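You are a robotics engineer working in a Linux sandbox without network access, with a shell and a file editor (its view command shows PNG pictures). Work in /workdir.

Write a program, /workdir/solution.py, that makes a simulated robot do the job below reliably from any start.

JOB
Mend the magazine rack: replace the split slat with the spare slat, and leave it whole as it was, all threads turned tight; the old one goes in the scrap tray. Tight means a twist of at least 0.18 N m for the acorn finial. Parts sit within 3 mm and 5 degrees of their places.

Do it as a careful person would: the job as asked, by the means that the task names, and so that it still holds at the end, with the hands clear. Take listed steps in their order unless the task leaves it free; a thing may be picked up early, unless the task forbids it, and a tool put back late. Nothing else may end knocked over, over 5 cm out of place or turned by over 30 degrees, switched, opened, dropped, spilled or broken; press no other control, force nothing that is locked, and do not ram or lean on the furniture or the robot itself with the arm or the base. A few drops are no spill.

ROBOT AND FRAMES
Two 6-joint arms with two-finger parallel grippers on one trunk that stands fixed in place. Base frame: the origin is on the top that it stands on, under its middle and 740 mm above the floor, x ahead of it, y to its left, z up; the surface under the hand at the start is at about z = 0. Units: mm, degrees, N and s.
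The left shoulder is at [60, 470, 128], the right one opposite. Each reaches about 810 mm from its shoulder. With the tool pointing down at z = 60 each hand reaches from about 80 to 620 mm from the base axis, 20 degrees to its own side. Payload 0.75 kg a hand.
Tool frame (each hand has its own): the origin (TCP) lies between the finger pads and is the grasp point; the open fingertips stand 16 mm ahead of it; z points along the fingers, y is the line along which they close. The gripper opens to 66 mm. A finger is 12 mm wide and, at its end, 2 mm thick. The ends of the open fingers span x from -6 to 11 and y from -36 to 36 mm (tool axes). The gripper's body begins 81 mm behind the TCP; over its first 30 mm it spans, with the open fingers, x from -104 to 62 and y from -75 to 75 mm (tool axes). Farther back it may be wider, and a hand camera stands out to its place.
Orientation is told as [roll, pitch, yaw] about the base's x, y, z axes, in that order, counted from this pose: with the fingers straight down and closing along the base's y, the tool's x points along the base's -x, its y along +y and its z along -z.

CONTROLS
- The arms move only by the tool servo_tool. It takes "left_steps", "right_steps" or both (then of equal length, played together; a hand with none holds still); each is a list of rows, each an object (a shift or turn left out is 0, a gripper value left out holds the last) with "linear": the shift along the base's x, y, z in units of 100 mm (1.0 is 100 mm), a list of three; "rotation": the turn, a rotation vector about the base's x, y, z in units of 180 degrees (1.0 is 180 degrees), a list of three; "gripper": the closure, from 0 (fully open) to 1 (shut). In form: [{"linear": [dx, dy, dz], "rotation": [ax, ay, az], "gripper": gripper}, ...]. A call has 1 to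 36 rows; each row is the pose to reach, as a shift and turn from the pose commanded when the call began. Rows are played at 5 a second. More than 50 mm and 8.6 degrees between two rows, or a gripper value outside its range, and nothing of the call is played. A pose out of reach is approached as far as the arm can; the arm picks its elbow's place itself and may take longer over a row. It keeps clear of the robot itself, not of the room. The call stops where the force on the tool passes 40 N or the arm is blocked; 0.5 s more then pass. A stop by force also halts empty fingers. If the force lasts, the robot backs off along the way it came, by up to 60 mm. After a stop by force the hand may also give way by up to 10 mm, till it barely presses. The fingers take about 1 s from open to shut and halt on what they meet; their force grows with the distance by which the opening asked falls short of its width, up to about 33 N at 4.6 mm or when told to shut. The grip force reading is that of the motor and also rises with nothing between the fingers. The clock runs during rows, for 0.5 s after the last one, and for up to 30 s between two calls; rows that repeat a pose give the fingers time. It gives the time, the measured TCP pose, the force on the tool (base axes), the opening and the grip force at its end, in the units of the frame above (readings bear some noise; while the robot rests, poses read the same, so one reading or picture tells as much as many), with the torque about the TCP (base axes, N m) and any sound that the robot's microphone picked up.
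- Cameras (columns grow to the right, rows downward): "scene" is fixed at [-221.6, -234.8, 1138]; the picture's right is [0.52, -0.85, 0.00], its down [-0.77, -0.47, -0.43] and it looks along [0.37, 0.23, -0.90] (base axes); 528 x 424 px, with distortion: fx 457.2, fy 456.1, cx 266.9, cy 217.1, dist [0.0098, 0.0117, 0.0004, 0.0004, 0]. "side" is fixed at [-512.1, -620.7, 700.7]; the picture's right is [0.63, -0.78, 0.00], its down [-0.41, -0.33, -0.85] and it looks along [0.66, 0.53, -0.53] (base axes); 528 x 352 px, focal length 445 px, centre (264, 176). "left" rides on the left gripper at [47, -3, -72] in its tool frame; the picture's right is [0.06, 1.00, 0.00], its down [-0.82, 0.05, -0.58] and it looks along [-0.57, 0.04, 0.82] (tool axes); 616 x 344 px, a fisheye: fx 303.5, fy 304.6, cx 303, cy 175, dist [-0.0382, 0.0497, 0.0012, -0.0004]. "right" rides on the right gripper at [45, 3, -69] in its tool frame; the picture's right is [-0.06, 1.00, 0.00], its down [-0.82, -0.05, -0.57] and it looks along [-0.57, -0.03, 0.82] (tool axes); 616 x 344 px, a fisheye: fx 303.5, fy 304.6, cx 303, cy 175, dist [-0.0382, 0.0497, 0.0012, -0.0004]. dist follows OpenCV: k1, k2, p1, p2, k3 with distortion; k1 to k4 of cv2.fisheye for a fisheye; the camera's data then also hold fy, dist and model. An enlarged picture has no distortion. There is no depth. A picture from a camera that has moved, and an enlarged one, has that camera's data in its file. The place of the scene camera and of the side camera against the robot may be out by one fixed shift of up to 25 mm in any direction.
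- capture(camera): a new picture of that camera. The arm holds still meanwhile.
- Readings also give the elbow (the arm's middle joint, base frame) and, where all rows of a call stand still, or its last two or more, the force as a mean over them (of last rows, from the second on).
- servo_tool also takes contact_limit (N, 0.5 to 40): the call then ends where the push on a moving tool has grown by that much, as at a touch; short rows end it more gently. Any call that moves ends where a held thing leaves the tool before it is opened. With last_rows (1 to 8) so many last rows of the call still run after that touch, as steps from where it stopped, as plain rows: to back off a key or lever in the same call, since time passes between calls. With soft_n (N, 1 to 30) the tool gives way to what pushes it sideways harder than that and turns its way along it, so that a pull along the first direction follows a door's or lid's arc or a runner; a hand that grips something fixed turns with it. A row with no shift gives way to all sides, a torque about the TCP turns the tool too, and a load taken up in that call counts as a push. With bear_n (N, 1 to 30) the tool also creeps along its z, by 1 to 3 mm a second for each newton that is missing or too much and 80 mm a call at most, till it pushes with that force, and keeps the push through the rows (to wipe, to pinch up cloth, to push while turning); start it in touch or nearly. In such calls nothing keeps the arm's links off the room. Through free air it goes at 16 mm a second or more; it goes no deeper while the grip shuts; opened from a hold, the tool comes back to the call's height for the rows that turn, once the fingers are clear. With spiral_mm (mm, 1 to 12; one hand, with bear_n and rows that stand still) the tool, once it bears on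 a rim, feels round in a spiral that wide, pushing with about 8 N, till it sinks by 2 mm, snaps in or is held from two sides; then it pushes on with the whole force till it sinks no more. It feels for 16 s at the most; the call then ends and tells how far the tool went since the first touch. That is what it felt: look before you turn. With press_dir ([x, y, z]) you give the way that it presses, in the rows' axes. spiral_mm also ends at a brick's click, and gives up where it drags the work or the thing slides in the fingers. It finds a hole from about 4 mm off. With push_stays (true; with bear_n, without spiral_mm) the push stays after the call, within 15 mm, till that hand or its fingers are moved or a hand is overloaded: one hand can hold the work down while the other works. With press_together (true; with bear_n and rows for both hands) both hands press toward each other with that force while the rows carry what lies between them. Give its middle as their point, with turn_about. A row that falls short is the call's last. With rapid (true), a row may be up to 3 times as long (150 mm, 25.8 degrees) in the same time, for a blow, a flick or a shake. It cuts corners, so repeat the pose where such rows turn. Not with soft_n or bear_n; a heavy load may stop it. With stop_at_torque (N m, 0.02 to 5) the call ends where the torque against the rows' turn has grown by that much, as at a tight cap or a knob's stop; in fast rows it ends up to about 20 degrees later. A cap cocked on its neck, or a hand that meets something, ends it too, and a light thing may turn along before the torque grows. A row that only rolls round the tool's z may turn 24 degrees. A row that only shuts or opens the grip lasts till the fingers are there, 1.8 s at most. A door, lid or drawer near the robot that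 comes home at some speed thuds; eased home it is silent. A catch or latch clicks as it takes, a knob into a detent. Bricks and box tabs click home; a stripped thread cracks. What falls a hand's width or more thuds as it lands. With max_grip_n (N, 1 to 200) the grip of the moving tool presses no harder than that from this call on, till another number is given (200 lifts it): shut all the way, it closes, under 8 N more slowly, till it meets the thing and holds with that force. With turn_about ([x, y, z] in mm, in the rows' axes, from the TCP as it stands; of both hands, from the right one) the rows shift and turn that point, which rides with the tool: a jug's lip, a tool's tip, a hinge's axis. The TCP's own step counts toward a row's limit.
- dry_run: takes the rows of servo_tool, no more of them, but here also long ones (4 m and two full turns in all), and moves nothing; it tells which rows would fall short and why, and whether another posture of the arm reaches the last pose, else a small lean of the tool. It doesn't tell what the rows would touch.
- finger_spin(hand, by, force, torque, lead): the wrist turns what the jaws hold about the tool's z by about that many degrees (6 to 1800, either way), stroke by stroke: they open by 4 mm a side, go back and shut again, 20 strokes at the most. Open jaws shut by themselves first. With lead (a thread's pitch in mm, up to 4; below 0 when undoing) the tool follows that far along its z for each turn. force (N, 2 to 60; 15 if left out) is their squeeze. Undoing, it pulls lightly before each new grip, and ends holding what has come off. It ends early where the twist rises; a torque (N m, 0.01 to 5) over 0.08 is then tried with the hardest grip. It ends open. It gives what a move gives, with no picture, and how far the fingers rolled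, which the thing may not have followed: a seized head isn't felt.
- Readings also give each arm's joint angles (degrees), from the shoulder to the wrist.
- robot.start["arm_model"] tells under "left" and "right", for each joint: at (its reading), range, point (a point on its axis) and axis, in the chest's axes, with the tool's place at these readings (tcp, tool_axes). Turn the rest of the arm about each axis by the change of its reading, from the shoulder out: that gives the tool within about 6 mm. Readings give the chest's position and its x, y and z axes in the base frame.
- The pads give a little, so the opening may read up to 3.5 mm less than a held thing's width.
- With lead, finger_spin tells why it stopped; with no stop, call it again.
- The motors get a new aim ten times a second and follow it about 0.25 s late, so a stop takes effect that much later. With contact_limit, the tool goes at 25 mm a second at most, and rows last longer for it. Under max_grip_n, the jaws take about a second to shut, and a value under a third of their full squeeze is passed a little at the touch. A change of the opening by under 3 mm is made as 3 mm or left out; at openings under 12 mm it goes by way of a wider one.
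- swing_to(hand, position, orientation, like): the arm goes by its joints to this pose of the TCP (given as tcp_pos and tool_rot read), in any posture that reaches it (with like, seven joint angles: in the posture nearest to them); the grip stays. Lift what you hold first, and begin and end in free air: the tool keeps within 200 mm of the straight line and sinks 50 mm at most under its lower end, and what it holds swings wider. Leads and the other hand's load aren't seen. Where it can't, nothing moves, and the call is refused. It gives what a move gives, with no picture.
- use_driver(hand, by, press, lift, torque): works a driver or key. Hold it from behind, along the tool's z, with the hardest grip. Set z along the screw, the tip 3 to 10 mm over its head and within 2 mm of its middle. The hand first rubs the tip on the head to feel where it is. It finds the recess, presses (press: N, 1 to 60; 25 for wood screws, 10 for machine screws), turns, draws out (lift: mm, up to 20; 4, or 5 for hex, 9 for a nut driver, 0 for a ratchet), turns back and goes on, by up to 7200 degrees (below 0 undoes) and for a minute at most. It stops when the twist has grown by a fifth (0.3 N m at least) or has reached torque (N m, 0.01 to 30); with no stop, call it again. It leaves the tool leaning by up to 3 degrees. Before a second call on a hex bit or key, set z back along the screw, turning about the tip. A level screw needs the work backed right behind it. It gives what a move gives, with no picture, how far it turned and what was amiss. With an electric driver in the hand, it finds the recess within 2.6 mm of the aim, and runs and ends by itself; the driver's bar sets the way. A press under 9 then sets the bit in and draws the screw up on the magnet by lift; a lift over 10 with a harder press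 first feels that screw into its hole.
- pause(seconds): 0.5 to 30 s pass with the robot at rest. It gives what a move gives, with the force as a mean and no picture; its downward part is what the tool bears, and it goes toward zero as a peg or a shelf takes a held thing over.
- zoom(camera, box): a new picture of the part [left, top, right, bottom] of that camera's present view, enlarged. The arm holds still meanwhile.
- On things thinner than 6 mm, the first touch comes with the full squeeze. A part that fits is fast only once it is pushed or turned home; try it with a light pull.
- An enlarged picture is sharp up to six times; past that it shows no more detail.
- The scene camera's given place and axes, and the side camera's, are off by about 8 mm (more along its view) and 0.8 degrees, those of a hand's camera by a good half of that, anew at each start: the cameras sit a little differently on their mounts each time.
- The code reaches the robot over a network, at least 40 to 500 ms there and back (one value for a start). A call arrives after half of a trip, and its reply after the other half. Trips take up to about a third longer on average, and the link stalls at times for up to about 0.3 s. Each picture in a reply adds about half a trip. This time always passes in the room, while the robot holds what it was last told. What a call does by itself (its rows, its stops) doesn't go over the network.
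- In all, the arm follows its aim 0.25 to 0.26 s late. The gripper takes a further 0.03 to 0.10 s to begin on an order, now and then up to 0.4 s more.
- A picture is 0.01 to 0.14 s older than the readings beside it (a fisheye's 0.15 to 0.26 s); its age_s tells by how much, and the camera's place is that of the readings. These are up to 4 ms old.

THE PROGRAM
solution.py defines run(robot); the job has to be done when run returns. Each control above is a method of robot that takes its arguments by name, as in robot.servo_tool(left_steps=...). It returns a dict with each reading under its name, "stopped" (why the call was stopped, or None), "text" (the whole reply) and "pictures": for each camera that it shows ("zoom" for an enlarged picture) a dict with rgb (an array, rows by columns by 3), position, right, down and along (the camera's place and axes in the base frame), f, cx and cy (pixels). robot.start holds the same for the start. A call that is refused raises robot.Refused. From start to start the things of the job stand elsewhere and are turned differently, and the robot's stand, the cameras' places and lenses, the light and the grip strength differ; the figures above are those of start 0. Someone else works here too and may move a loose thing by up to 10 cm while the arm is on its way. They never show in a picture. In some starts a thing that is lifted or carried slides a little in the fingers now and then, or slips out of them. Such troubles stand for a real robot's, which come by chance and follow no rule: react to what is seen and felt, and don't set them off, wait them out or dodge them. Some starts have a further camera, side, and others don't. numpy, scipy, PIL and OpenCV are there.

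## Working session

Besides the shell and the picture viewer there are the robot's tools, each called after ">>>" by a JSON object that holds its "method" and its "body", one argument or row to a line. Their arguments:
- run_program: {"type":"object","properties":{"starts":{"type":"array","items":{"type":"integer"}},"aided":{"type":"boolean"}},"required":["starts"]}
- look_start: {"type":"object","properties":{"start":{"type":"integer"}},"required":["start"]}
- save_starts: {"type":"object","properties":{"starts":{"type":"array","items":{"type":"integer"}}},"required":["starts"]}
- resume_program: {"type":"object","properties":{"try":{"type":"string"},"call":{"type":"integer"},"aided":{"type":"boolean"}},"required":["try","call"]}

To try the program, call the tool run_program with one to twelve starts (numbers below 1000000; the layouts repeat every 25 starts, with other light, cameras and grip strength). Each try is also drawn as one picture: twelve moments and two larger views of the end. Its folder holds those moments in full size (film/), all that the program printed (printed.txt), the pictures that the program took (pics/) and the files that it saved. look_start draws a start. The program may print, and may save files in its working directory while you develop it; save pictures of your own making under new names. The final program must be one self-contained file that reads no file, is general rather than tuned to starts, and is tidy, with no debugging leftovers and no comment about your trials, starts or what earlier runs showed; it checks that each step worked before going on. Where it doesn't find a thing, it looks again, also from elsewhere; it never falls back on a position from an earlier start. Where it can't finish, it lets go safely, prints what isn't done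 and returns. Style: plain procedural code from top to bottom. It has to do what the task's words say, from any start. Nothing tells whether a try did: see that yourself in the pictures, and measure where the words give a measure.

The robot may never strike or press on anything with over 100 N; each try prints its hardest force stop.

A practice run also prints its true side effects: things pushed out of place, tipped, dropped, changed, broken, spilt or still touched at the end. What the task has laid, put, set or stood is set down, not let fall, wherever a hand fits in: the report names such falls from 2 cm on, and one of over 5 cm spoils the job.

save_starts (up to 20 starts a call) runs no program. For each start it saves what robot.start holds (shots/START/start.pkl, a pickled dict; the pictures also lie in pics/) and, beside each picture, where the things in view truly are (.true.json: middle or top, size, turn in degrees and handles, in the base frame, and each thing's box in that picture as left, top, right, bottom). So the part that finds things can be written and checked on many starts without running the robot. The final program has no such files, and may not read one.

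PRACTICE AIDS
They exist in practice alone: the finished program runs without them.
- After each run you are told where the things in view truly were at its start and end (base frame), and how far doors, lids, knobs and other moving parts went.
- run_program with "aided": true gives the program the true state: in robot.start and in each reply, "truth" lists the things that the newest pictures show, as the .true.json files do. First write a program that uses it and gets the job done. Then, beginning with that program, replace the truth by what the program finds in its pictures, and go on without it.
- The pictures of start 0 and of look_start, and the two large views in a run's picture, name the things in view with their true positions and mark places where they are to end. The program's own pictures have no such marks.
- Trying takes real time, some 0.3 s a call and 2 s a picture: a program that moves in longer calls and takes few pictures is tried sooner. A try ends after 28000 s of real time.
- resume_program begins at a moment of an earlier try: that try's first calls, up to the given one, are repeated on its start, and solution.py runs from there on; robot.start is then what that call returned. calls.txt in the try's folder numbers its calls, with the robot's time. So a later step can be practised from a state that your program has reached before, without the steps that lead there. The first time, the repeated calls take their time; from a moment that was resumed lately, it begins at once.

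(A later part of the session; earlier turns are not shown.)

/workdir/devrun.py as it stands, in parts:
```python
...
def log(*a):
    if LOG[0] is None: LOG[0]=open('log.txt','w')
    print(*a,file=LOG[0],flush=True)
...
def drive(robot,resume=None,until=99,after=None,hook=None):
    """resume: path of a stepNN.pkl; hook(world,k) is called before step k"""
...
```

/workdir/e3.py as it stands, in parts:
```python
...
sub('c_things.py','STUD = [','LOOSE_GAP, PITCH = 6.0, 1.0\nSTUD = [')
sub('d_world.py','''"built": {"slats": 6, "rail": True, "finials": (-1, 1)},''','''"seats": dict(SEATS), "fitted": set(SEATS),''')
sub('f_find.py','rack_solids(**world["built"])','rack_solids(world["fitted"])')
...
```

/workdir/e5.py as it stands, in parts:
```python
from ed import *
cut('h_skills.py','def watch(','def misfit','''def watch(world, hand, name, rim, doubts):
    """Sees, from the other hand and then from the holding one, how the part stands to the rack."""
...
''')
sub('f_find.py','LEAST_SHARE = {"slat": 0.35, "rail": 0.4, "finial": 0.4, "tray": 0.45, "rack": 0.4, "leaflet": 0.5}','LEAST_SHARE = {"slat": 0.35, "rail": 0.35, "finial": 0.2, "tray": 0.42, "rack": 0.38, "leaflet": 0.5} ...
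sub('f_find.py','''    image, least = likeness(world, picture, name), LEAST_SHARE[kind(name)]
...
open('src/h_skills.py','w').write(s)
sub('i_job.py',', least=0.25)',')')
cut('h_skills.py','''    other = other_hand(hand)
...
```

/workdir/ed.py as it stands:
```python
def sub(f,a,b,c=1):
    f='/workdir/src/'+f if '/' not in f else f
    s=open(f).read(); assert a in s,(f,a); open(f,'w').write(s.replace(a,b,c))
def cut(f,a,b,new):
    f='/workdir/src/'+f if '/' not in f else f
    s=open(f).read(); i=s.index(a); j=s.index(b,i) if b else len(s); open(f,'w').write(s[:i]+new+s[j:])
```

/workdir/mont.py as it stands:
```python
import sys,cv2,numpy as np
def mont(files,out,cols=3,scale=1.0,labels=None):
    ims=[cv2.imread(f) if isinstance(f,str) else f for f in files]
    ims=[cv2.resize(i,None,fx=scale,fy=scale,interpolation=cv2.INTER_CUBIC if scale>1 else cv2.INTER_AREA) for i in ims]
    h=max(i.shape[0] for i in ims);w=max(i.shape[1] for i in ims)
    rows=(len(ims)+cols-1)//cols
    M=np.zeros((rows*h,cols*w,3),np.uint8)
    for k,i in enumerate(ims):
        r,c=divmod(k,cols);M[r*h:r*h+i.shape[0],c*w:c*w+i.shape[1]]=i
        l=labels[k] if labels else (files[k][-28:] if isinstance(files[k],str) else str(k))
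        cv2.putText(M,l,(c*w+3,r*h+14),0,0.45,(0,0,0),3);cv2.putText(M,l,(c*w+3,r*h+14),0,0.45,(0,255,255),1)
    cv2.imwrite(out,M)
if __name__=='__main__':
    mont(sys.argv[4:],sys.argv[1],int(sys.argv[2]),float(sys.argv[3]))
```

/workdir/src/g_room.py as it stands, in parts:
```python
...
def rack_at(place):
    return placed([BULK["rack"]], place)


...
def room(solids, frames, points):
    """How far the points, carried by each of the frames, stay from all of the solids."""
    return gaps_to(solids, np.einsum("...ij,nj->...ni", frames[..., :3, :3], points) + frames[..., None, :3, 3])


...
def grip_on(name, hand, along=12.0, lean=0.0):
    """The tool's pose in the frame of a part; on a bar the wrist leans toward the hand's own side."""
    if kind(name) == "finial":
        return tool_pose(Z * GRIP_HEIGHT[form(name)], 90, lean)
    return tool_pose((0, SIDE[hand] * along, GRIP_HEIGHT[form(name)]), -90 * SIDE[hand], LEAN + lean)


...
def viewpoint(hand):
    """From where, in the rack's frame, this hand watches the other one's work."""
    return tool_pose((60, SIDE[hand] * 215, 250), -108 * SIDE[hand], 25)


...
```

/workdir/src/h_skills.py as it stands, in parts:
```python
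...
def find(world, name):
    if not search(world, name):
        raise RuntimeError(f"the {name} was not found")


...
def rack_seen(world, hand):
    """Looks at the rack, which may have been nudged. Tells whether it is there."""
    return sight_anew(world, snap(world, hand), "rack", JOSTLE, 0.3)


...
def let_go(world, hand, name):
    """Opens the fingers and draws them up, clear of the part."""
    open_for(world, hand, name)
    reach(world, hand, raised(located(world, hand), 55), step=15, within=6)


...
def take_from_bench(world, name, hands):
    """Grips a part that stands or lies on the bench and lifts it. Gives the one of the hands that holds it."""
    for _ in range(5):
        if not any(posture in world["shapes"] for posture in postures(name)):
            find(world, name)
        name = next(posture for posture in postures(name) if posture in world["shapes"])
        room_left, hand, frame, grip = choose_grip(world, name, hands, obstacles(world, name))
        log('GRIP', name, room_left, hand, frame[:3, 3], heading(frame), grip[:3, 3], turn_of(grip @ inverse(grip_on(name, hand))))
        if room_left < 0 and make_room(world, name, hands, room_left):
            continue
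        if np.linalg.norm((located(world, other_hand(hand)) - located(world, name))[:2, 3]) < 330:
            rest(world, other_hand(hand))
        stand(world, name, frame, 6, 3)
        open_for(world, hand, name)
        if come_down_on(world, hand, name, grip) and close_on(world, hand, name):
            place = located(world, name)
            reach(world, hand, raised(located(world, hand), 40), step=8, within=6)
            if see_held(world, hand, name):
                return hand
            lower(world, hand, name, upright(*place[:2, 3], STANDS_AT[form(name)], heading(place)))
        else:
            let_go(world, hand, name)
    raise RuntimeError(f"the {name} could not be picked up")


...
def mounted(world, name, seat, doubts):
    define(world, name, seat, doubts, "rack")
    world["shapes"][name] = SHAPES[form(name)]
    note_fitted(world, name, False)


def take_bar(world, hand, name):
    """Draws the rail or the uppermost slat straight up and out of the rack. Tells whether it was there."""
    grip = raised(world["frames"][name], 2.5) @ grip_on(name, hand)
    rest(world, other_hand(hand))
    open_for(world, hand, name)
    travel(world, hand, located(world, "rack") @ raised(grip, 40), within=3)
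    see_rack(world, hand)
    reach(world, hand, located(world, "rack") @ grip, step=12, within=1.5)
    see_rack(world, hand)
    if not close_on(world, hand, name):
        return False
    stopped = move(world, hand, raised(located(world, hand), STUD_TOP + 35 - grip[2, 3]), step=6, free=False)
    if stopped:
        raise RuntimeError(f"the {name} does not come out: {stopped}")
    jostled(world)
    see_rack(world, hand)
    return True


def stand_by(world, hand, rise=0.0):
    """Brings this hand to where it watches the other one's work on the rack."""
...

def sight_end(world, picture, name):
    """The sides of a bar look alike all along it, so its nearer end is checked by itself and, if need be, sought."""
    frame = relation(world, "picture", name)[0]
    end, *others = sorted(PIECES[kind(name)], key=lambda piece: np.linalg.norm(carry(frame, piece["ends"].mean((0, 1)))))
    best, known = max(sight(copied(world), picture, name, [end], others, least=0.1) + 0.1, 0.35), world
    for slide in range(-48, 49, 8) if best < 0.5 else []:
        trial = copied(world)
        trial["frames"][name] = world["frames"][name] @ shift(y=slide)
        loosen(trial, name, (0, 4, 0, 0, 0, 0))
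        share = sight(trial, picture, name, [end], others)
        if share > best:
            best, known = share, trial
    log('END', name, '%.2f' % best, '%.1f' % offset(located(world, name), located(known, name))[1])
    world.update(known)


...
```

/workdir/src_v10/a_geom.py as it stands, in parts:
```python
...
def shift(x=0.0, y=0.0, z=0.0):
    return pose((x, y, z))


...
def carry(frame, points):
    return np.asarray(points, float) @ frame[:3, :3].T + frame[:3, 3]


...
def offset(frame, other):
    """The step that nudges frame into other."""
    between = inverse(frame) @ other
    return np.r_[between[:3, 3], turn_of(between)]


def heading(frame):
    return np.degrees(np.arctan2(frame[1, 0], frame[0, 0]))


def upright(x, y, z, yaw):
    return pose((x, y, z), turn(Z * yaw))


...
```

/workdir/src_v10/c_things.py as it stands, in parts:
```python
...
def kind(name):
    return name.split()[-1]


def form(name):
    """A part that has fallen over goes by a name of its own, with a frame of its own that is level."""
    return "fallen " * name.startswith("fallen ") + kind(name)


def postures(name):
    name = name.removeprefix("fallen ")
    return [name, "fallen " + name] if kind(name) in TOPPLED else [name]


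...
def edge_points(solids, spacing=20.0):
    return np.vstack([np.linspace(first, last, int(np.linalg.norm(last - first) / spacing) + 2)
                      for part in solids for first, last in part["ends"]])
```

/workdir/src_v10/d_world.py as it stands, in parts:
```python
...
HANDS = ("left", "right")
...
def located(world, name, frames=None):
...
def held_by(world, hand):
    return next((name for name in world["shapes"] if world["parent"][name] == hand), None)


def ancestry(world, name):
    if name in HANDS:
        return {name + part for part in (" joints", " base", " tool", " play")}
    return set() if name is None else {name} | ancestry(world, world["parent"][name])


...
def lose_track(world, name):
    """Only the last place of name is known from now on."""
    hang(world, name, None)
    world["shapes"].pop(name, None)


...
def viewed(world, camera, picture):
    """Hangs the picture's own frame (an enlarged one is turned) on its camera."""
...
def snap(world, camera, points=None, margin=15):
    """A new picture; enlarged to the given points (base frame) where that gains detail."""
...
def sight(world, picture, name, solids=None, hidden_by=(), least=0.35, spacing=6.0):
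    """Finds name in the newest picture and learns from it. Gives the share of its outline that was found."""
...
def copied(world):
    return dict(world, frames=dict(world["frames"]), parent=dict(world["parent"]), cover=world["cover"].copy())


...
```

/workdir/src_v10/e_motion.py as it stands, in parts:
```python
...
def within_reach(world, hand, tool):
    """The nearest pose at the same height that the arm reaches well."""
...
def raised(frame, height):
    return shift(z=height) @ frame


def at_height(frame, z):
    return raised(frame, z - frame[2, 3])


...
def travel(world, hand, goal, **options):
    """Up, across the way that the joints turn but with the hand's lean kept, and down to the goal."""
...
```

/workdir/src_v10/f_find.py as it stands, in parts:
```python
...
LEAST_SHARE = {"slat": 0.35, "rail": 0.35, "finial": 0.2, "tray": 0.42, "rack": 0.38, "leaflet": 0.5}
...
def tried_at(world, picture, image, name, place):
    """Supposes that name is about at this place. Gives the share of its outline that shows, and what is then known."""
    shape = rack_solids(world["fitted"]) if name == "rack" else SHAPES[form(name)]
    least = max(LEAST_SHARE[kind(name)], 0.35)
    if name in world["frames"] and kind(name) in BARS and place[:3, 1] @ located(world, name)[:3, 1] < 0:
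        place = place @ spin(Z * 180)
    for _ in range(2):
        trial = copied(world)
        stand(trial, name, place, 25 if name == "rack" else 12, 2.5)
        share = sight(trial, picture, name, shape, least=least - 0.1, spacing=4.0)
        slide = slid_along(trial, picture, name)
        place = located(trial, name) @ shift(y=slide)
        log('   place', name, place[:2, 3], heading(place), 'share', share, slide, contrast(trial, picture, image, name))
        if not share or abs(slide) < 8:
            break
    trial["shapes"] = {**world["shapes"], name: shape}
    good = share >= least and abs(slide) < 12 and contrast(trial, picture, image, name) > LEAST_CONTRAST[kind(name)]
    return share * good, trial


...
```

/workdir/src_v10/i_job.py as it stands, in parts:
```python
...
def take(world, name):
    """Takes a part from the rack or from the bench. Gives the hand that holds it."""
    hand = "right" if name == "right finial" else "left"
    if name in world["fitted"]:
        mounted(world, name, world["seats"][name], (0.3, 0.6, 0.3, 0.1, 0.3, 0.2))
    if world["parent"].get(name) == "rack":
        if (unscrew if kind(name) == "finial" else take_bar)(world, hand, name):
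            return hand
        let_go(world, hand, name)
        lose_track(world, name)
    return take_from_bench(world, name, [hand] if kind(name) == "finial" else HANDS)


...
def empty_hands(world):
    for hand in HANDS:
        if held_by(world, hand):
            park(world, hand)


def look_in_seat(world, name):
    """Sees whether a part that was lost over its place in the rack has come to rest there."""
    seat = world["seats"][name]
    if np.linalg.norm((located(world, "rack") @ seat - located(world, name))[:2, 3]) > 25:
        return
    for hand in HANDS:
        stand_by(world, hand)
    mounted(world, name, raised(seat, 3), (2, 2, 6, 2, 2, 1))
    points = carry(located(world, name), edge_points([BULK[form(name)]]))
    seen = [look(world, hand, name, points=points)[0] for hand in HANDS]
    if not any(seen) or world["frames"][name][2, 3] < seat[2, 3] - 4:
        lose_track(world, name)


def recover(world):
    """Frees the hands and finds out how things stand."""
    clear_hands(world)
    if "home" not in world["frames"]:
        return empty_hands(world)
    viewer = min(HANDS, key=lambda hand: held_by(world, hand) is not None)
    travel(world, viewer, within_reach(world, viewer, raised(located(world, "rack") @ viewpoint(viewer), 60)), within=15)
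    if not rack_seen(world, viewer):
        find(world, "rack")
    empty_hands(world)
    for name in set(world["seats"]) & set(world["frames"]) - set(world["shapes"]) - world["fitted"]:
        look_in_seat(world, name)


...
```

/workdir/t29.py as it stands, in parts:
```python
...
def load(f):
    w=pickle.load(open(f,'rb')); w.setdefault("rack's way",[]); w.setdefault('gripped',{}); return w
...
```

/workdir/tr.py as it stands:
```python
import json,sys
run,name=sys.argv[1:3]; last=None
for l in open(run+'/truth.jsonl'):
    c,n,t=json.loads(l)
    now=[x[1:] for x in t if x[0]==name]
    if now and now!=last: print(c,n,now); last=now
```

```bash
cd /workdir; awk '/=== STEP 5/,0' runs/037_start63/log.txt | grep -v -E "^  (File|  )|^    " | cut -c1-175 | head -40; python3 tr.py runs/037_start63 "top rail" | head -20; cat src/c_things.py
```

```text
=== STEP 5 take off the top rail call 209 clock 369.5
mv 374 r [ 250. -400.  340.] err [-3.  -2.3  3.1] [ 0.3 -0.9  0.1] dq [-0.2 -1.   0.   0.  -0.  -0.2] F [5.2, 2.0, 6.5] o 66.0  
mv 382 l [198.7 -12.8 257.1] err [ 0.2  0.3 -2.5] [ 0.3  0.1 -0.2] dq [-0.1  0.1  0.3  0.1 -0.1 -0.3] F [5.5, -18.3, 7.9] o 55.4  
  see 085 left camera f303 rack share 0.59 n 104 step [-0.41  0.49 -0.68  0.07  0.05 -0.16] sur 1.4 sd [0.37 0.52 0.36 0.11 0.11 0.13] 
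mv 383 l [198.7 -12.6 217.1] err [ 0.9  0.1 -1.8] [0.2 0.1 0.3] dq [-0.1  0.2  0.   0.   0.   0.2] F [5.1, -17.6, 5.4] o 55.4  
mv 384 l [198.7 -12.6 217.1] err [ 0.1 -0.2 -0.2] [ 0.  -0.2  0.1] dq [ 0.1  0.   0.  -0.2 -0.1  0.1] F [3.5, -13.2, 3.3] o 55.4  
  see 086 left camera f303 rack share 0.62 n 84 step [ 0.39  0.18  0.09  0.06 -0.04 -0.05] sur 0.8 sd [0.33 0.53 0.28 0.1  0.1  0.12] 
mv 388 l [198.4 -12.4 258.1] err [ 0.   0.7 -2.5] [0.4 0.2 0. ] dq [-0.   0.1  0.3  0.   0.1  0. ] F [-4.5, 14.6, -10.3] o 31.2  
  see 087 left camera f303 rack share 0.68 n 65 step [ 0.34 -0.44  0.   -0.01  0.07 -0.32] sur 0.9 sd [0.41 0.88 0.39 0.12 0.12 0.23] 
STOPPED call 220 stopped in row 5 (left hand): the held thing left the tool; the commanded pose is now the measured one
mv 392 l [490.  282.3  91.3] err [-235.  -269.8  212.1] [ 0.6 -0.4  1.2] dq [ 47.1   2.9 -46.5 -10.2  34.1  55.5] F [6.1, -10.7, 7.7] o 0.0 stopped in row 5 (left hand): the h
Traceback (most recent call last):
RuntimeError: the top rail slipped out of the fingers

mv 400 l [250. 400. 340.] err [-5.1  0.3  3.3] [-0.6 -0.7 -0.3] dq [ 0.2 -1.1  0.1  0.3  0.2  0. ] F [6.3, -3.1, 5.9] o 24.0  ?
mv 405 l [256.9 190.6 310.3] err [-1.3  1.6  1.8] [-0.  -0.4 -0.2] dq [ 0.1 -0.4  0.1 -0.2  0.1 -0.1] F [7.1, -5.2, 7.5] o 24.0  ?
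  see 088 left camera f303 rack share 0.51 n 192 step [-3.08  0.71 -0.38  0.05  0.09 -0.12] sur 2.5 sd [0.3  0.42 0.39 0.09 0.1  0.1 ] 
mv 410 l [330. 330. 320.] err [-1.2  0.5 -0.9] [ 0.4 -0.1 -0.1] dq [ 0.2 -0.2  0.4 -0.3 -0.1  0.1] F [-4.7, 2.3, -4.3] o 66.0  ?
  see 089 left camera f303 rack share 0.42 n 57 step [ 0.08 -0.28  0.1   0.02  0.03  0.03] sur 0.4 sd [0.64 0.64 0.76 0.14 0.14 0.17] REJECTED
  see 090 left camera f303 leaflet share 0.00 n 0 step [0. 0. 0. 0. 0. 0.] sur 0.0 sd [2.76 1.95 2.21 0.19 0.2  0.35] REJECTED
mv 414 l [360. 170. 330.] err [-1.2 -1.1 -1.8] [ 0.2  0.2 -0.2] dq [ 0.2  0.   0.4 -0.1 -0.1  0.1] F [-11.8, 11.7, -12.4] o 66.0  ?
  see 091 left camera f303 rack share 0.56 n 205 step [-0.57  1.85 -0.64  0.23  0.07  0.1 ] sur 1.7 sd [0.3  0.38 0.51 0.11 0.1  0.08] 
  see 092 left camera f303 leaflet share 0.00 n 0 step [0. 0. 0. 0. 0. 0.] sur 0.0 sd [2.15 1.76 1.27 0.16 0.16 0.35] REJECTED
mv 423 l [190. 400. 320.] err [-4.4  3.1  2.3] [-0.9 -1.1  0.3] dq [-0.  -1.6  0.3 -0.  -0.1  0.3] F [2.0, -2.6, 6.0] o 66.0  ?
  see 093 left camera f303 rack share 0.64 n 118 step [ 0.24 -0.87  0.75 -0.08 -0.04  0.13] sur 1.2 sd [0.37 0.74 0.89 0.14 0.14 0.11] 
  see 094 left camera f303 leaflet share 0.00 n 0 step [0. 0. 0. 0. 0. 0.] sur 0.0 sd [2.18 1.84 1.79 0.18 0.18 0.35] REJECTED
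mv 429 l [230. 190. 330.] err [-1.7 -0.3 -0.5] [-0.3  0.2 -0.2] dq [ 0.1 -0.3  0.4  0.4 -0.3  0.1] F [-3.6, 8.7, -8.9] o 66.0  ?
  see 095 left camera f303 rack share 0.73 n 48 step [-0.03  0.51 -0.12 -0.    0.    0.02] sur 0.6 sd [0.74 0.66 0.7  0.15 0.18 0.15] 
  see 096 left camera f303 leaflet share 0.00 n 0 step [0. 0. 0. 0. 0. 0.] sur 0.0 sd [2.38 1.83 1.95 0.19 0.21 0.36] REJECTED
mv 434 l [330. 200. 330.] err [-0.3 -1.5 -1.1] [-0.1  0.2 -0.1] dq [ 0.1  0.2 -0.   0.2 -0.   0.1] F [-7.9, 7.1, -8.2] o 66.0  ?
  see 097 left camera f303 rack share 0.55 n 136 step [-0.54 -0.88  0.47 -0.07  0.05 -0.02] sur 1.1 sd [0.32 0.44 0.51 0.1  0.11 0.1 ] 
  see 098 left camera f303 leaflet share 0.86 n 24 step [ 0.08  0.05 -0.03  0.   -0.01 -0.01] sur 0.1 sd [1.54 1.56 1.27 0.16 0.15 0.34] 
mv 438 l [250. 400. 340.] err [-5.   1.1  3.6] [-0.5 -0.6 -0.2] dq [-0.  -1.1  0.1  0.2  0.3 -0.2] F [4.4, -1.6, 3.9] o 66.0  ?
mv 444 r [ 330. -330.  320.] err [ 1.  -0.8 -0.9] [-0.4 -0.2  0.2] dq [ 0.1  0.   0.1 -0.5 -0.2 -0.2] F [-7.3, -3.8, -6.0] o 66.0  
  see 099 right camera f303 rack share 0.46 n 84 step [-1.   -0.11  0.07 -0.    0.05  0.  ] sur 0.8 sd [0.56 0.51 0.62 0.12 0.13 0.15] 
  see 100 right camera f303 leaflet share 0.00 n 0 step [0. 0. 0. 0. 0. 0.] sur 0.0 sd [1.66 1.63 0.93 0.16 0.17 0.34] REJECTED
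mv 449 r [ 360. -170.  330.] err [ 0.4  0.4 -2.3] [-0.3  0.1  0.3] dq [ 0.1  0.1  0.3 -0.1 -0.2 -0.3] F [-11.4, -11.1, -12.0] o 66.0  
  see 101 right camera f303 rack share 0.57 n 207 step [-0.22  1.32  0.08  0.09  0.01  0.11] sur 1.7 sd [0.29 0.4  0.42 0.11 0.08 0.08] 
  see 102 right camera f303 leaflet share 0.69 n 20 step [ 3.31 -1.    0.52 -0.04 -0.09  0.21] sur 2.0 sd [0.55 1.48 1.03 0.16 0.15 0.22] 
mv 458 r [ 190. -400.  320.] err [-3.2 -2.4  3.2] [ 0.8 -0.9 -0. ] dq [-0.6 -1.2 -0.   0.4 -0.1 -0.4] F [2.1, 2.4, 3.6] o 66.0  
1 0 [[[128.0, -100.0, 204.0], -90.0, 0]]
51 39 [[[136.0, -91.0, 204.0], -89.0, 0]]
52 39 [[[149.0, -75.0, 204.0], -89.0, 0]]
53 39 [[[164.0, -61.0, 204.0], -90.0, 0]]
55 40 [[[173.0, -52.0, 204.0], -89.0, 0]]
56 40 [[[186.0, -37.0, 204.0], -89.0, 0]]
57 40 [[[199.0, -23.0, 204.0], -90.0, 0]]
72 44 [[[200.0, -23.0, 204.0], -90.0, 0]]
90 49 [[[200.0, -22.0, 204.0], -90.0, 0]]
94 49 [[[201.0, -21.0, 204.0], -89.0, 0]]
106 54 [[[200.0, -21.0, 204.0], -90.0, 0]]
111 54 [[[201.0, -20.0, 204.0], -90.0, 0]]
144 65 [[[201.0, -19.0, 204.0], -90.0, 0]]
151 65 [[[201.0, -20.0, 204.0], -90.0, 0]]
161 70 [[[200.0, -20.0, 204.0], -89.0, 0]]
162 70 [[[200.0, -21.0, 204.0], -89.0, 0]]
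166 70 [[[201.0, -23.0, 204.0], -89.0, 0]]
181 75 [[[201.0, -24.0, 204.0], -89.0, 0]]
185 75 [[[202.0, -25.0, 204.0], -89.0, 0]]
217 86 [[[201.0, -24.0, 204.0], -89.0, 0]]

# ---------------------------------------------------------------- the shapes of the things

HAND_BODY = [block(*spans, ROBOT) for spans in (
    ((-32, 32), (-76, 76), (-112, -78)), ((-106, -25), (-26, 26), (-145, -80)),
    ((30, 64), (-18, 18), (-100, -58)), ((-40, 40), (-40, 40), (-235, -110)))]


def finger_solids(opening):
    """The two blades of a gripper in its tool frame, then all that lies behind them."""
    blade = [(7.7, 0, 16), (7.7, 2, 16), (-2, 0, 16), (-2, 2, 16), (15, 3.6, -20), (15, 17.5, -20),
             (-29.5, 7.7, -60), (-29.5, 25, -60), (15, 7.7, -60)]
    bulge = [(18 + 11 * np.cos(a), y, -30 + 11 * np.sin(a)) for a in np.arange(8) * np.pi / 4 for y in (5, 33)]
    root = [(x, y, z) for x in (-20, 20) for y, z in ((12, -25), (20, -25), (12, -60), (40, -60))]
    return [solid((np.array(shape) + Y * opening / 2) * [1, side, 1], ROBOT)
            for shape in (blade, bulge, root) for side in (-1, 1)] + HAND_BODY


# A slat's frame has its origin in the middle, y along it and z up; so has the rail's.
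SLAT_END, SLAT_HEIGHT = 130.0, 24.85
SLAT = [block((-6, 6), (-108, 108), (-9.4, 9.4), ASH, 0.6)] + [
    solid([(x, side * y, up * z) for x in (-6, 6) for up in (-1, 1)
           for y, z in ((108, 10.4), (110, 12.4), (128, 12.4), (130, 10.4))], ASH, 0.4) for side in (-1, 1)]
RAIL = [block((-16, 16), (-156, 156), (-8, 8), WALNUT, 1.0)]
# Each kind of bar as its middle and its two ends.
PIECES = {"slat": SLAT, "rail": [block((-16, 16), ys, (-8, 8), WALNUT, 1.0) for ys in ((-130, 130), (-156, -130), (130, 156))]}
# A finial's frame has its origin in the middle of its foot.
FINIAL = [lathed(profile, WALNUT) for profile in (
    [(11, 0), (11, 3.8), (9.2, 7.6)], [(9.2, 7.6), (11.2, 12.5)],
    [(11.2, 12.5), (14.1, 15.2), (14.1, 26.2), (10.7, 33.1), (3.6, 38)])]
TRAY_FLOOR = 4.0
TRAY = [block((-60, 60), (-155, 155), (0, TRAY_FLOOR), RED)] + [
    block(xs, ys, (TRAY_FLOOR, 35), RED) for side in (-1, 1)
    for xs, ys in (((side * 57, side * 60), (-155, 155)), ((-57, 57), (side * 152, side * 155)))]
# The leaflet leans back on a stand; its frame has its origin under the middle of its lower edge.
LEAFLET = placed([block((0, 1.5), (-210, 210), (0, 303), PAPER)], shift(2, 0, 3) @ spin(Y * 30))

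# The rack's frame has its origin on the bench, under the middle of the side that comes apart; x points
# to the other side.
DEPTH, POST_Y, POST_TOP, RAIL_TOP, STUD_TOP, SLAT_FLOOR = 124.0, 136.0, 196.0, 212.0, 222.7, 44.0
LOOSE_GAP, PITCH = 6.0, 1.0
STUD = [lathed([(2.9, POST_TOP), (2.9, STUD_TOP - 1.2), (1.9, STUD_TOP)], STEEL, 12)]


def kind(name):
    return name.split()[-1]


def form(name):
    """A part that has fallen over goes by a name of its own, with a frame of its own that is level."""
    return "fallen " * name.startswith("fallen ") + kind(name)


def postures(name):
    name = name.removeprefix("fallen ")
    return [name, "fallen " + name] if kind(name) in TOPPLED else [name]


def slat_seat(level):
    return shift(z=SLAT_FLOOR + (level + 0.5) * SLAT_HEIGHT)


# Where each part that comes off belongs, from the first to come off to the last.
SEATS = {"right finial": shift(0, -POST_Y, RAIL_TOP), "left finial": shift(0, POST_Y, RAIL_TOP),
         "top rail": shift(z=POST_TOP + 8), **{f"number {level + 1} slat": slat_seat(level) for level in range(5, -1, -1)}}


def rack_solids(fitted):
    """The frame of the rack with those of its parts that are fitted."""
    slats = sum(kind(name) == "slat" for name in fitted)
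    parts = [block((7, DEPTH - 7), (-126, 126), (18, 24), ASH)]
    for x in (0, DEPTH):
        parts.append(block((x - 7, x + 7), (-122, 122), (18, 44), WALNUT, 1.0))
    for side, finial in ((-1, "right finial"), (1, "left finial")):
        y = side * POST_Y
        parts.append(block((DEPTH - 14, DEPTH + 14), (y - 14, y + 14), (0, POST_TOP), WALNUT, 1.0))
        parts.append(block((-14, 14), (side * 130.8, side * 150), (0, POST_TOP), WALNUT, 1.0))
        parts += [block(xs, (side * 122, side * 130.8), (0, POST_TOP), WALNUT, 1.0) for xs in ((-14, -6.3), (6.3, 14))]
        parts += [block((14, DEPTH - 14), (y - 7, y + 7), zs, WALNUT, 1.0) for zs in ((18, 44), (156, 182))]
        parts.append(block((DEPTH / 2 - 20, DEPTH / 2 + 20), (y - 4, y + 4), (44, 156), ASH, 0.5))
        parts += placed(FINIAL, shift(DEPTH, y, RAIL_TOP))
        parts += placed(FINIAL, SEATS[finial]) if finial in fitted else placed(STUD, shift(y=y))
    parts += placed(RAIL, shift(DEPTH, 0, POST_TOP + 8))
    parts += [block((x - 6, x + 6), (-130, 130), (47, SLAT_FLOOR + count * SLAT_HEIGHT - 3), ASH, 0.6)
              for x, count in ((0, slats), (DEPTH, 6)) if count]
    if "top rail" in fitted:
        parts += placed(RAIL, SEATS["top rail"])
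    elif slats:
        parts += placed(SLAT[1:], slat_seat(slats - 1))
    return parts


# How a part that has fallen over lies in its level frame; a finial rocks either way from this on its round head.
TOPPLED = {"slat": spin(Y * 90), "finial": spin(X * 104) @ shift(z=-22)}
SHAPES = {"slat": SLAT, "rail": RAIL, "finial": FINIAL, "tray": TRAY, "leaflet": LEAFLET,
          "fallen slat": placed(SLAT, TOPPLED["slat"]), "fallen finial": placed(FINIAL, TOPPLED["finial"])}
# For each form of thing: one convex solid that holds it, the height of its origin when it is on the
# bench, and the flat patches (frame, half width, half length) by whose colour it is spotted.
BULK = {"slat": block((-6, 6), (-130, 130), (-12.4, 12.4), ASH), "rail": RAIL[0],
        "finial": block((-14, 14), (-14, 14), (0, 38), WALNUT), "tray": block((-60, 60), (-155, 155), (0, 35), RED),
        "rack": block((-16, DEPTH + 16), (-156, 156), (0, 250), WALNUT),
        "leaflet": solid([(x, y, z) for y in (-210, 210) for x, z in ((0, 0), (193, 0), (150, 266), (160, 266))], PAPER),
        "fallen slat": block((-12.4, 12.4), (-130, 130), (-6, 6), ASH),
        "fallen finial": block((-14, 14), (-16, 22), (-14, 14), WALNUT)}
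STANDS_AT = {"slat": 12.4, "rail": 8.0, "finial": 0.0, "tray": 0.0, "rack": 0.0, "leaflet": 0.0,
             "fallen slat": 6.0, "fallen finial": 14.3}
PATCHES = {"slat": [(shift(z=3), 2, 124)], "rail": [(shift(z=4), 11, 150)], "finial": [(shift(z=20), 7, 7)],
           "tray": [(shift(z=20), 52, 147)], "rack": [(shift(x, 0, 206), 11, 150) for x in (0, DEPTH)],
           "leaflet": [(shift(78, 0, 134) @ spin(-Y * 60), 144, 203)],
           "fallen slat": [(shift(z=4), 4, 124)], "fallen finial": [(shift(y=2), 7, 7)]}
BARS = ("slat", "rail")
# The opening that the fingers read on each form of part, and the height of the grip over its origin.
WIDTH = {"slat": 10.8, "rail": 31.1, "finial": 26.2, "fallen slat": 17.6, "fallen finial": 26.2}
GRIP_HEIGHT = {"slat": 8.0, "rail": 10.5, "finial": 25.0, "fallen slat": 14.0, "fallen finial": 5.0}


def edge_points(solids, spacing=20.0):
    return np.vstack([np.linspace(first, last, int(np.linalg.norm(last - first) / spacing) + 2)
                      for part in solids for first, last in part["ends"]])
```

```bash
cd /workdir; python3 tr.py runs/037_start63 "top rail" | sed -n 21,30p; python3 mont.py v/m.png 2 1 runs/037_start63/fit087.jpg runs/037_start63/fit088.jpg runs/037_start63/fit091.jpg runs/037_start63/fit101.jpg; grep -E "^ *(21[5-9]|22[0-2])" runs/037_start63/calls.txt | cut -c1-200; grep -h -B3 "slipped out" runs/0*/log.txt | grep -E "^mv" | cut -c1-130; grep -h "slipped out" runs/0*/log.txt | grep Runtime | sort | uniq -c
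```

```text
218 86 [[[201.0, -24.0, 242.0], -89.0, 0]]
219 86 [[[201.0, -24.0, 243.0], -89.0, 0]]
220 87 [[[206.0, -25.0, 226.0], -91.0, 17]]
215 384.4 s servo_tool
216 384.4 s capture
217 385.9 s servo_tool
218 388.0 s servo_tool
219 388.1 s capture
220 392.2 s servo_tool
221 393.8 s pause
222 395.1 s servo_tool
      7     raise RuntimeError(f"the {name} slipped out of the fingers")
      1 RuntimeError: the number 4 slat slipped out of the fingers
      1 RuntimeError: the spare slat slipped out of the fingers
      5 RuntimeError: the top rail slipped out of the fingers
```

View /workdir/v/m.png

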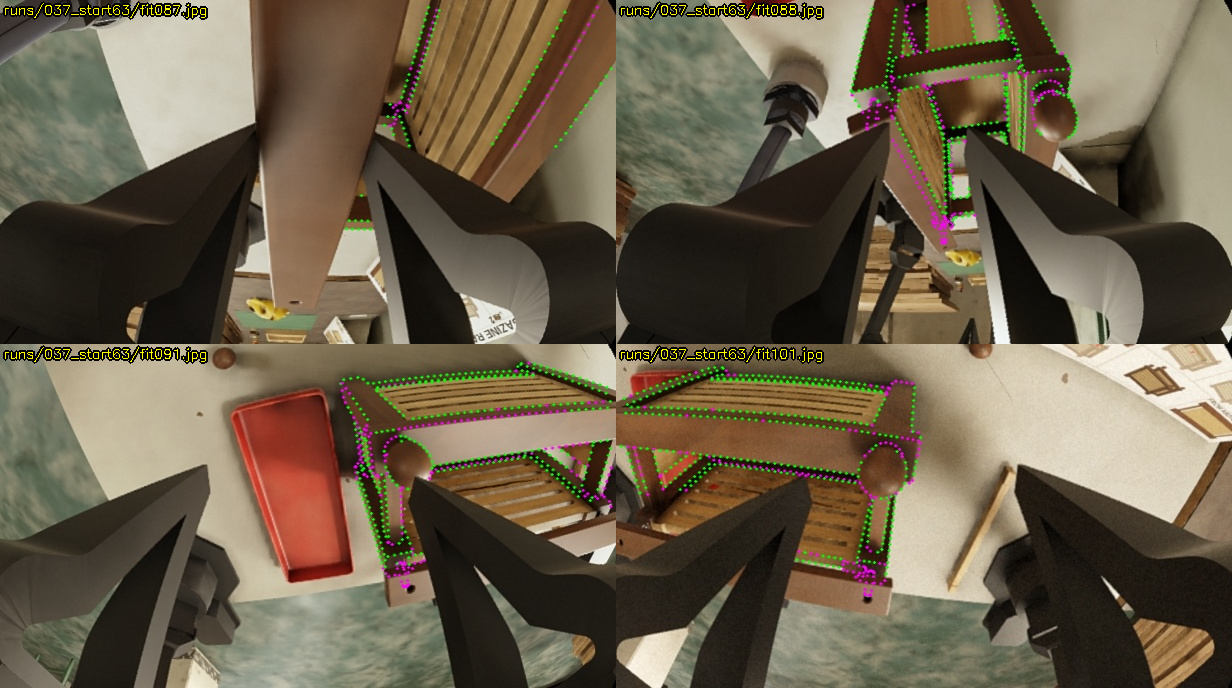

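```bash
cd /workdir; cat > /tmp/e.py <<'E'
from ed import *
cut('i_job.py','def look_in_seat(','def recover(','''def perches(world, name):
    """How and where, in the rack's frame, a part that fell over the rack may have come to rest on it."""
    seat = world["seats"][name]
    if kind(name) == "finial":
        return [(name, raised(seat, 3), (2, 2, 6, 2, 2, 1))]
    if kind(name) == "rail":
        places = [(0, 207), (0, 218), (-10, 228), (0, 228), (10, 228), (35, 190), (60, 190)]
        return [(name, shift(x, 0, z), (5, 5, 5, 3, 12, 1.5)) for x, z in places]
    return [(name, shift(z=z), (1, 2, 6, 3, 1, 0.5)) for z in np.arange(seat[2, 3] + 3, POST_TOP + 20, 15)] + [
        ("fallen " + name, shift(x, 0, POST_TOP + 6), (5, 3, 1, 0.5, 2, 1.5)) for x in (-6, 6)]


def look_on_rack(world, name):
    """Sees, with both hands, whether a part that was lost over the rack has come to rest on it."""
    if room(rack_at(located(world, "rack")), at_height(located(world, name), 100), np.zeros((1, 3))) > 100:
        return
    for hand in HANDS:
        stand_by(world, hand, 30)
    seat = world["seats"][name]
    points = carry(located(world, "rack") @ raised(seat, 3), edge_points([BULK[form(name)]])) if kind(name) == "finial" else None
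    pictures = {hand: snap(world, hand, points) for hand in HANDS}
    best, known = 0, world
    for posture, place, doubts in perches(world, name):
        trial = copied(world)
        mounted(trial, posture, place, doubts)
        shares = [sight(trial, viewed(trial, hand, pictures[hand]), posture, least=LEAST_SHARE[kind(name)]) for hand in HANDS * 2]
        share = max(shares[2:]) if kind(name) == "finial" else min(shares[2:])
        log('PERCH', posture, place[:3, 3], np.array(shares), offset(np.eye(4), trial["frames"][posture]))
        if share > best and trial["frames"][posture][2, 3] > min(seat[2, 3], 188) - 4:
            best, known = share, trial
    world.update(known)


''')
sub('i_job.py','''    for name in set(world["seats"]) & set(world["frames"]) - set(world["shapes"]) - world["fitted"]:
        look_in_seat(world, name)
''','''    for name in set(world["seats"]) & set(world["frames"]) - world["fitted"]:
        if not known_posture(world, name):
            look_on_rack(world, name)
''')
sub('i_job.py','''    if world["parent"].get(name) == "rack":
        if (unscrew if kind(name) == "finial" else take_bar)(world, hand, name):
            return hand
        let_go(world, hand, name)
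        lose_track(world, name)
''','''    posture = known_posture(world, name)
    if posture and world["parent"][posture] == "rack":
        if (unscrew if kind(name) == "finial" else take_bar)(world, hand, posture):
            return hand
        let_go(world, hand, posture)
        lose_track(world, posture)
''')
sub('h_skills.py','''        if not any(posture in world["shapes"] for posture in postures(name)):
            find(world, name)
        name = next(posture for posture in postures(name) if posture in world["shapes"])
''','''        if not known_posture(world, name):
            find(world, name)
        name = known_posture(world, name)
''')
sub('d_world.py','''def ancestry(''','''def known_posture(world, name):
    """The name by which a part goes as it now stands or lies; None if it is not known where it is."""
    return next((posture for posture in postures(name) if posture in world["shapes"]), None)


def ancestry(''')
sub('d_world.py','''    return dict(world, frames=dict(world["frames"]), parent=dict(world["parent"]), cover=world["cover"].copy())
''','''    return {**world, **{key: world[key].copy() for key in ("frames", "parent", "cover", "shapes")}}
''')
sub('f_find.py','''    trial["shapes"] = {**world["shapes"], name: shape}
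''','''    trial["shapes"][name] = shape
''')
sub('h_skills.py','''    """Draws the rail or the uppermost slat straight up and out of the rack. Tells whether it was there."""
    grip = raised(world["frames"][name], 2.5) @ grip_on(name, hand)
''','''    """Draws the rail or the uppermost slat straight up and off the rack. Tells whether it was there."""
    frame = world["frames"][name]
    grip = raised(upright(*frame[:3, 3], heading(frame)), 2.5) @ grip_on(name, hand)
''')
sub('h_skills.py','''STUD_TOP + 35 - grip[2, 3]), step=6''','''max(STUD_TOP - grip[2, 3], 0) + 35), step=6''')
E
python3 /tmp/e.py; python3 build.py >/dev/null; python3 lint.py solution.py; cat test_inject.py; cat dev_solution.py; python3 -c "
import pickle;print(pickle.load(open('/workdir/runs/037_start63/step04.pkl','rb'))['_call'])"; cat src/a_geom.py | sed -n 1,70p
```

```text
unused local block ys
unused local block zs
unused local lathed angles
unused local fit stage
unused local fit own
unused local finger_solids opening
unused local edge_points spacing
unused local in_the_way name
unused local in_the_way back
unused local play first
unused local against_bench world
unused local against_bench points
unused local likeness unmasked
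unused local likely_places world
unused local likely_places picture
unused local likely_places image
unused local likely_places score
unused local spot fallen
unused local obstacles without
unused local ways_to_take hand
unused local working_leeway world
unused local working_leeway racks
unused local home_places world
unused local places_clear_of world
unused local places_clear_of hand
unused local places_clear_of name
unused local places_clear_of tool
unused local look picture
unused local blemishes zs
unused local watch y
unused local watch heights
unused local look_on_rack points
unused local look_on_rack pictures
undefined set()
unused {'run', 'side'}
long lines []
import sys; sys.path.insert(0,'/workdir')
import devrun, numpy as np, pickle
G=devrun.G
def run(robot):
    errs=[0,27,-12,-40,6]
    f=G['close_on']
    def close_on(w,hand,name):
        r=f(w,hand,name)
        if r and errs and G['kind'](name) in G['BARS']:
            e=errs.pop(0); G['log']('INJECT',e)
            w['frames'][name]=w['frames'][name]@G['shift'](y=e); w['gripped'][hand]=w['frames'][name]
        return r
    G['close_on']=close_on
    devrun.drive(robot,resume='/workdir/runs/035_start52/step09.pkl',until=14)
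import sys; sys.path.insert(0,'/workdir')
import devrun
def run(robot): devrun.drive(robot)
209
import cv2
import numpy as np
from scipy.ndimage import gaussian_filter1d
from scipy.spatial import ConvexHull
from scipy.spatial.transform import Rotation

# ---------------------------------------------------------------- poses (4 x 4, mm and degrees)

X, Y, Z = np.eye(3)
FINGERS_DOWN = np.diag([-1.0, 1.0, -1.0])


def turn(vector):
    return cv2.Rodrigues(np.radians(np.asarray(vector, float)))[0]


def turn_of(matrix):
    return Rotation.from_matrix(matrix[:3, :3]).as_rotvec(degrees=True)


def pose(place=(0, 0, 0), axes=None):
    result = np.eye(4)
    result[:3, 3] = place
    if axes is not None:
        result[:3, :3] = axes
    return result


def shift(x=0.0, y=0.0, z=0.0):
    return pose((x, y, z))


def spin(vector, about=(0, 0, 0)):
    axes = turn(vector)
    return pose(about - axes @ np.asarray(about, float), axes)


def inverse(frame):
    return pose(-frame[:3, :3].T @ frame[:3, 3], frame[:3, :3].T)


def carry(frame, points):
    return np.asarray(points, float) @ frame[:3, :3].T + frame[:3, 3]


def nudged(frame, step):
    """The frame shifted by step[:3] and turned by step[3:], in its own axes."""
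    return frame @ pose(step[:3], turn(step[3:]))


def offset(frame, other):
    """The step that nudges frame into other."""
    between = inverse(frame) @ other
    return np.r_[between[:3, 3], turn_of(between)]


def heading(frame):
    return np.degrees(np.arctan2(frame[1, 0], frame[0, 0]))


def upright(x, y, z, yaw):
    return pose((x, y, z), turn(Z * yaw))


def unit(vectors):
    return vectors / np.maximum(np.linalg.norm(vectors, axis=-1, keepdims=True), 1e-9)


def wrapped(angle, period=360.0):
    return (angle + period / 2) % period - period / 2
```

```bash
cd /workdir; cat > /tmp/e.py <<'E'
from ed import *
import re
s=open('src/i_job.py').read()
a=s.index('def perches('); b=s.index('def recover(')
blockk=s[a:b]; s=s[:a]+s[b:]
s=s.replace('''    for name in set(world["seats"]) & set(world["frames"]) - world["fitted"]:
        if not known_posture(world, name):
            look_on_rack(world, name)
''','')
s=s.replace('''        mounted(world, name, world["seats"][name], (0.3, 0.6, 0.3, 0.1, 0.3, 0.2))
''','''        mounted(world, name, world["seats"][name], (0.3, 0.6, 0.3, 0.1, 0.3, 0.2))
    elif not known_posture(world, name):
        look_on_rack(world, name)
''')
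s=s.replace('''    if "home" not in world["frames"]:
        return empty_hands(world)
    viewer = min(HANDS, key=lambda hand: held_by(world, hand) is not None)
    travel(world, viewer, within_reach(world, viewer, raised(located(world, "rack") @ viewpoint(viewer), 60)), within=15)
    if not rack_seen(world, viewer):
        find(world, "rack")
    empty_hands(world)
''','''    if "home" in world["frames"]:
        viewer = min(HANDS, key=lambda hand: held_by(world, hand) is not None)
        travel(world, viewer, within_reach(world, viewer, raised(located(world, "rack") @ viewpoint(viewer), 60)), within=15)
        if not rack_seen(world, viewer):
            find(world, "rack")
    empty_hands(world)
''')
open('src/i_job.py','w').write(s)
sub('h_skills.py','def sight_end(',blockk+'def sight_end(')
E
python3 /tmp/e.py; cat > solution.py <<'E'
import sys; sys.path.insert(0,'/workdir')
import devrun
def run(robot): devrun.drive(robot,resume='/workdir/runs/037_start63/step04.pkl',until=6)
E
```

```text
(no output)
```

>>> {"method": "resume_program", "body": {
  "try": "037_start63",
  "call": 209,
  "aided": true
}}

```text
start 63: the program ran to its end; ended at 479 s after 60 calls; force stops 0; side effects: wr frame was pushed out of place; picture: runs/038_start63/film.png
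truly, at the start (base frame, mm): ash slat middle [128.0, -100.0, 56.0], turned -90.0 degrees; ash slat middle [128.0, -100.0, 81.0], turned -90.0 degrees; spare slat middle [126.0, -319.0, 12.0], turned 175.0 degrees; ash slat middle [128.0, -100.0, 131.0], turned -90.0 degrees; ash slat middle [128.0, -100.0, 156.0], turned -90.0 degrees; ash slat middle [128.0, -100.0, 181.0], turned -90.0 degrees; top rail middle [128.0, -100.0, 204.0], turned -90.0 degrees; acorn finial middle [128.0, 36.0, 231.0], turned -90.0 degrees; acorn finial middle [128.0, -236.0, 231.0], turned -90.0 degrees; split slat middle [128.0, -100.0, 106.0], turned -90.0 degrees; scrap top [180.0, 210.0, 4.0], turned -90.0 degrees; magazine rack middle [191.0, -100.0, 125.0], turned -90.0 degrees; leaflet middle [523.0, -506.0, 133.0], turned -93.0 degrees
truly, at the end (base frame, mm): ash slat middle [202.0, -24.0, 56.0], turned -89.0 degrees; ash slat middle [202.0, -24.0, 81.0], turned -89.0 degrees; spare slat middle [126.0, -319.0, 12.0], turned 175.0 degrees; ash slat middle [202.0, -24.0, 131.0], turned -89.0 degrees; ash slat middle [202.0, -24.0, 156.0], turned -89.0 degrees; ash slat middle [362.0, 490.0, 12.0], turned 0.0 degrees; top rail middle [492.0, 278.0, 8.0], turned -90.0 degrees; acorn finial middle [402.0, 260.0, 19.0], turned 151.0 degrees; acorn finial middle [407.0, -238.0, 19.0], turned 107.0 degrees; split slat middle [202.0, -24.0, 106.0], turned -89.0 degrees; scrap top [180.0, 210.0, 4.0], turned -90.0 degrees; carpenter pencil middle [589.0, 407.0, 4.0], turned -84.0 degrees; scrap tray middle [180.0, 210.0, 18.0], turned -90.0 degrees; leaflet middle [523.0, -506.0, 133.0], turned -93.0 degrees
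Trying to take off the top rail: the top rail slipped out of the fingers
until 6 call 269
```

```bash
cd /workdir; grep -E "PERCH|HELD|^mv|Error" runs/038_start63/log.txt | cut -c1-165 | sed -n 5,32p; python3 tr.py runs/038_start63 "top rail" | head -12
```

```text
mv 388 l [199.1 -12.1 258.7] err [-0.3  0.1 -2.5] [0.4 0.1 0. ] dq [0.  0.2 0.1 0.  0.1 0.1] F [-4.9, 14.9, -9.1] o 31.2  
mv 392 l [490.  282.6  91.9] err [-234.8 -270.   212. ] [ 0.4 -0.2  1.4] dq [ 46.9   3.  -46.8  -9.8  34.3  55.6] F [5.8, -10.3, 8.5] o 0.0 stopped in row 5 (left ha
    raise RuntimeError(f"the {name} slipped out of the fingers")
RuntimeError: the top rail slipped out of the fingers
mv 399 l [250. 400. 340.] err [-5.3  0.8  3. ] [-0.5 -0.8 -0.1] dq [ 0.2 -1.2  0.3  0.2  0.1  0.2] F [5.0, -2.7, 4.8] o 24.0  ?
mv 404 l [256.5 191.2 310.3] err [-2.2  0.5  2.2] [-0.2 -0.2 -0.4] dq [ 0.2 -0.3 -0.1  0.1  0.2 -0.1] F [7.4, -7.4, 7.4] o 24.0  ?
mv 406 l [255.4 190.8 280.4] err [-1.   0.8  3.1] [-0.3 -0.2  0.1] dq [-0.  -0.4 -0.1 -0.   0.1  0.2] F [7.2, -6.5, 6.2] o 24.0  ?
mv 411 r [ 260.9 -239.4  280.1] err [ 1.4 -1.2  2.9] [-0.  -0.5  0.3] dq [-0.2 -0.  -0.6 -0.2  0.4 -0.4] F [8.7, 5.5, 5.9] o 66.0  
PERCH top rail [  0.   0. 207.] [0.53 0.37 0.53 0.37] [ -2.41  -2.14 211.1   -2.73  -1.99  -0.55]
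PERCH top rail [  0.   0. 218.] [0.53 0.4  0.54 0.42] [  2.    -6.14 219.21  -4.01  -0.07   0.33]
PERCH top rail [-10.   0. 228.] [0. 0. 0. 0.] [-10.   0. 228.   0.   0.   0.]
PERCH top rail [  0.   0. 228.] [0.52 0.37 0.51 0.38] [  5.26   2.66 225.1   -2.07   1.13  -0.56]
PERCH top rail [ 10.   0. 228.] [0.51 0.4  0.51 0.4 ] [  4.84   2.52 224.15  -2.56   0.44  -0.27]
PERCH top rail [ 35.   0. 190.] [0. 0. 0. 0.] [ 35.   0. 190.   0.   0.   0.]
PERCH top rail [ 60.   0. 190.] [0.   0.35 0.   0.35] [ 64.53  -1.35 191.99  -2.45   0.94  -0.55]
mv 418 r [ 250. -400.  340.] err [-1.9 -1.8  1.1] [ 0.3 -0.6  0.1] dq [-0.4 -0.8  0.3  0.1 -0.2 -0.5] F [4.0, 2.3, 3.1] o 66.0  
mv 423 l [199.7 -18.9 272.3] err [-0.1 -1.2 -3.3] [ 0.3  0.2 -0.2] dq [ 0.   0.4  0.   0.1 -0.  -0.2] F [6.7, -20.1, 7.8] o 55.0  ?
mv 425 l [199.7 -18.9 272.3] err [0.6 0.8 2. ] [-0.1 -0.3  0.3] dq [ 0.  -0.3  0.  -0.3 -0.   0.2] F [3.6, -14.0, 5.1] o 55.0  
mv 426 l [199.8 -18.8 232.3] err [-0.4 -0.2 -1.5] [0.2 0.  0.3] dq [ 0.1  0.1  0.  -0.1  0.   0.3] F [5.1, -18.1, 6.6] o 55.0  
mv 427 l [199.8 -18.8 232.3] err [-0.8  0.  -0.6] [ 0.1  0.2 -0.2] dq [-0.   0.1  0.   0.3  0.1 -0.2] F [3.3, -11.1, 1.3] o 55.0  
mv 431 l [199.3 -18.8 267.4] err [-0.1  0.2 -3.3] [0.2 0.  0. ] dq [ 0.  -0.1  0.8 -0.  -0.4  0. ] F [-5.0, 17.1, -9.8] o 31.2  
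mv 439 l [490.  281.2  91.9] err [ 0.5  1.1 -1.1] [-0.1  0.2  0.2] dq [-0.2  0.1 -0.   0.2  0.  -0. ] F [2.9, -2.2, 3.8] o 31.2  
HELD True [ 0.18 -0.01 -2.61  0.02  0.49  0.29]
mv 441 l [490.  281.8  38.4] err [-0.2  0.9 -2.1] [ 0.1 -0.   0.1] dq [-0.1  0.1  0.3 -0.  -0.4 -0. ] F [1.9, -0.4, 3.1] o 31.2  
mv 443 l [490.  281.8  20.9] err [1.7 0.3 4.6] [-0.  -0.5  0.1] dq [-0.  -0.5 -0.2 -0.2  0.1  0.2] F [2.8, -0.5, 11.4] o 31.2  
mv 443 l [491.7 282.2  25.5] err [ 0.  -0.   0.1] [-0.1 -0.  -0. ] dq [-0.  -0.   0.   0.1 -0.  -0.1] F [2.4, -0.2, 6.2] o 31.2  
mv 447 l [491.8 281.8  80.8] err [-1.4  0.2 -1.7] [0.  0.2 0.1] dq [ 0.  -0.   0.4  0.  -0.1  0.1] F [0.0, -0.8, -7.3] o 55.2  
mv 455 l [198.9 -12.8 231.3] err [-0.6 -1.2 -1.3] [ 0.2 -0.  -0.1] dq [ 0.1  0.3 -0.3 -0.1  0.1  0. ] F [5.0, -17.2, 5.8] o 35.2  
210 0 [[[202.0, -25.0, 204.0], -89.0, 0]]
217 2 [[[202.0, -24.0, 205.0], -89.0, 0]]
218 2 [[[202.0, -25.0, 243.0], -89.0, 1]]
220 3 [[[204.0, -24.0, 218.0], -88.0, 5]]
243 36 [[[203.0, -24.0, 217.0], -89.0, 5]]
244 36 [[[203.0, -24.0, 249.0], -89.0, 5]]
246 37 [[[492.0, 278.0, 73.0], -90.0, 1]]
248 38 [[[490.0, 279.0, 19.0], -90.0, 1]]
249 38 [[[492.0, 278.0, 8.0], -90.0, 0]]
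```

```bash
cd /workdir; python3 mont.py v/m.png 2 1 runs/037_start61/fit025.jpg runs/038_start63/fit013.jpg runs/038_start63/fit014.jpg runs/037_start61/fit007.jpg
```

```text
(no output)
```

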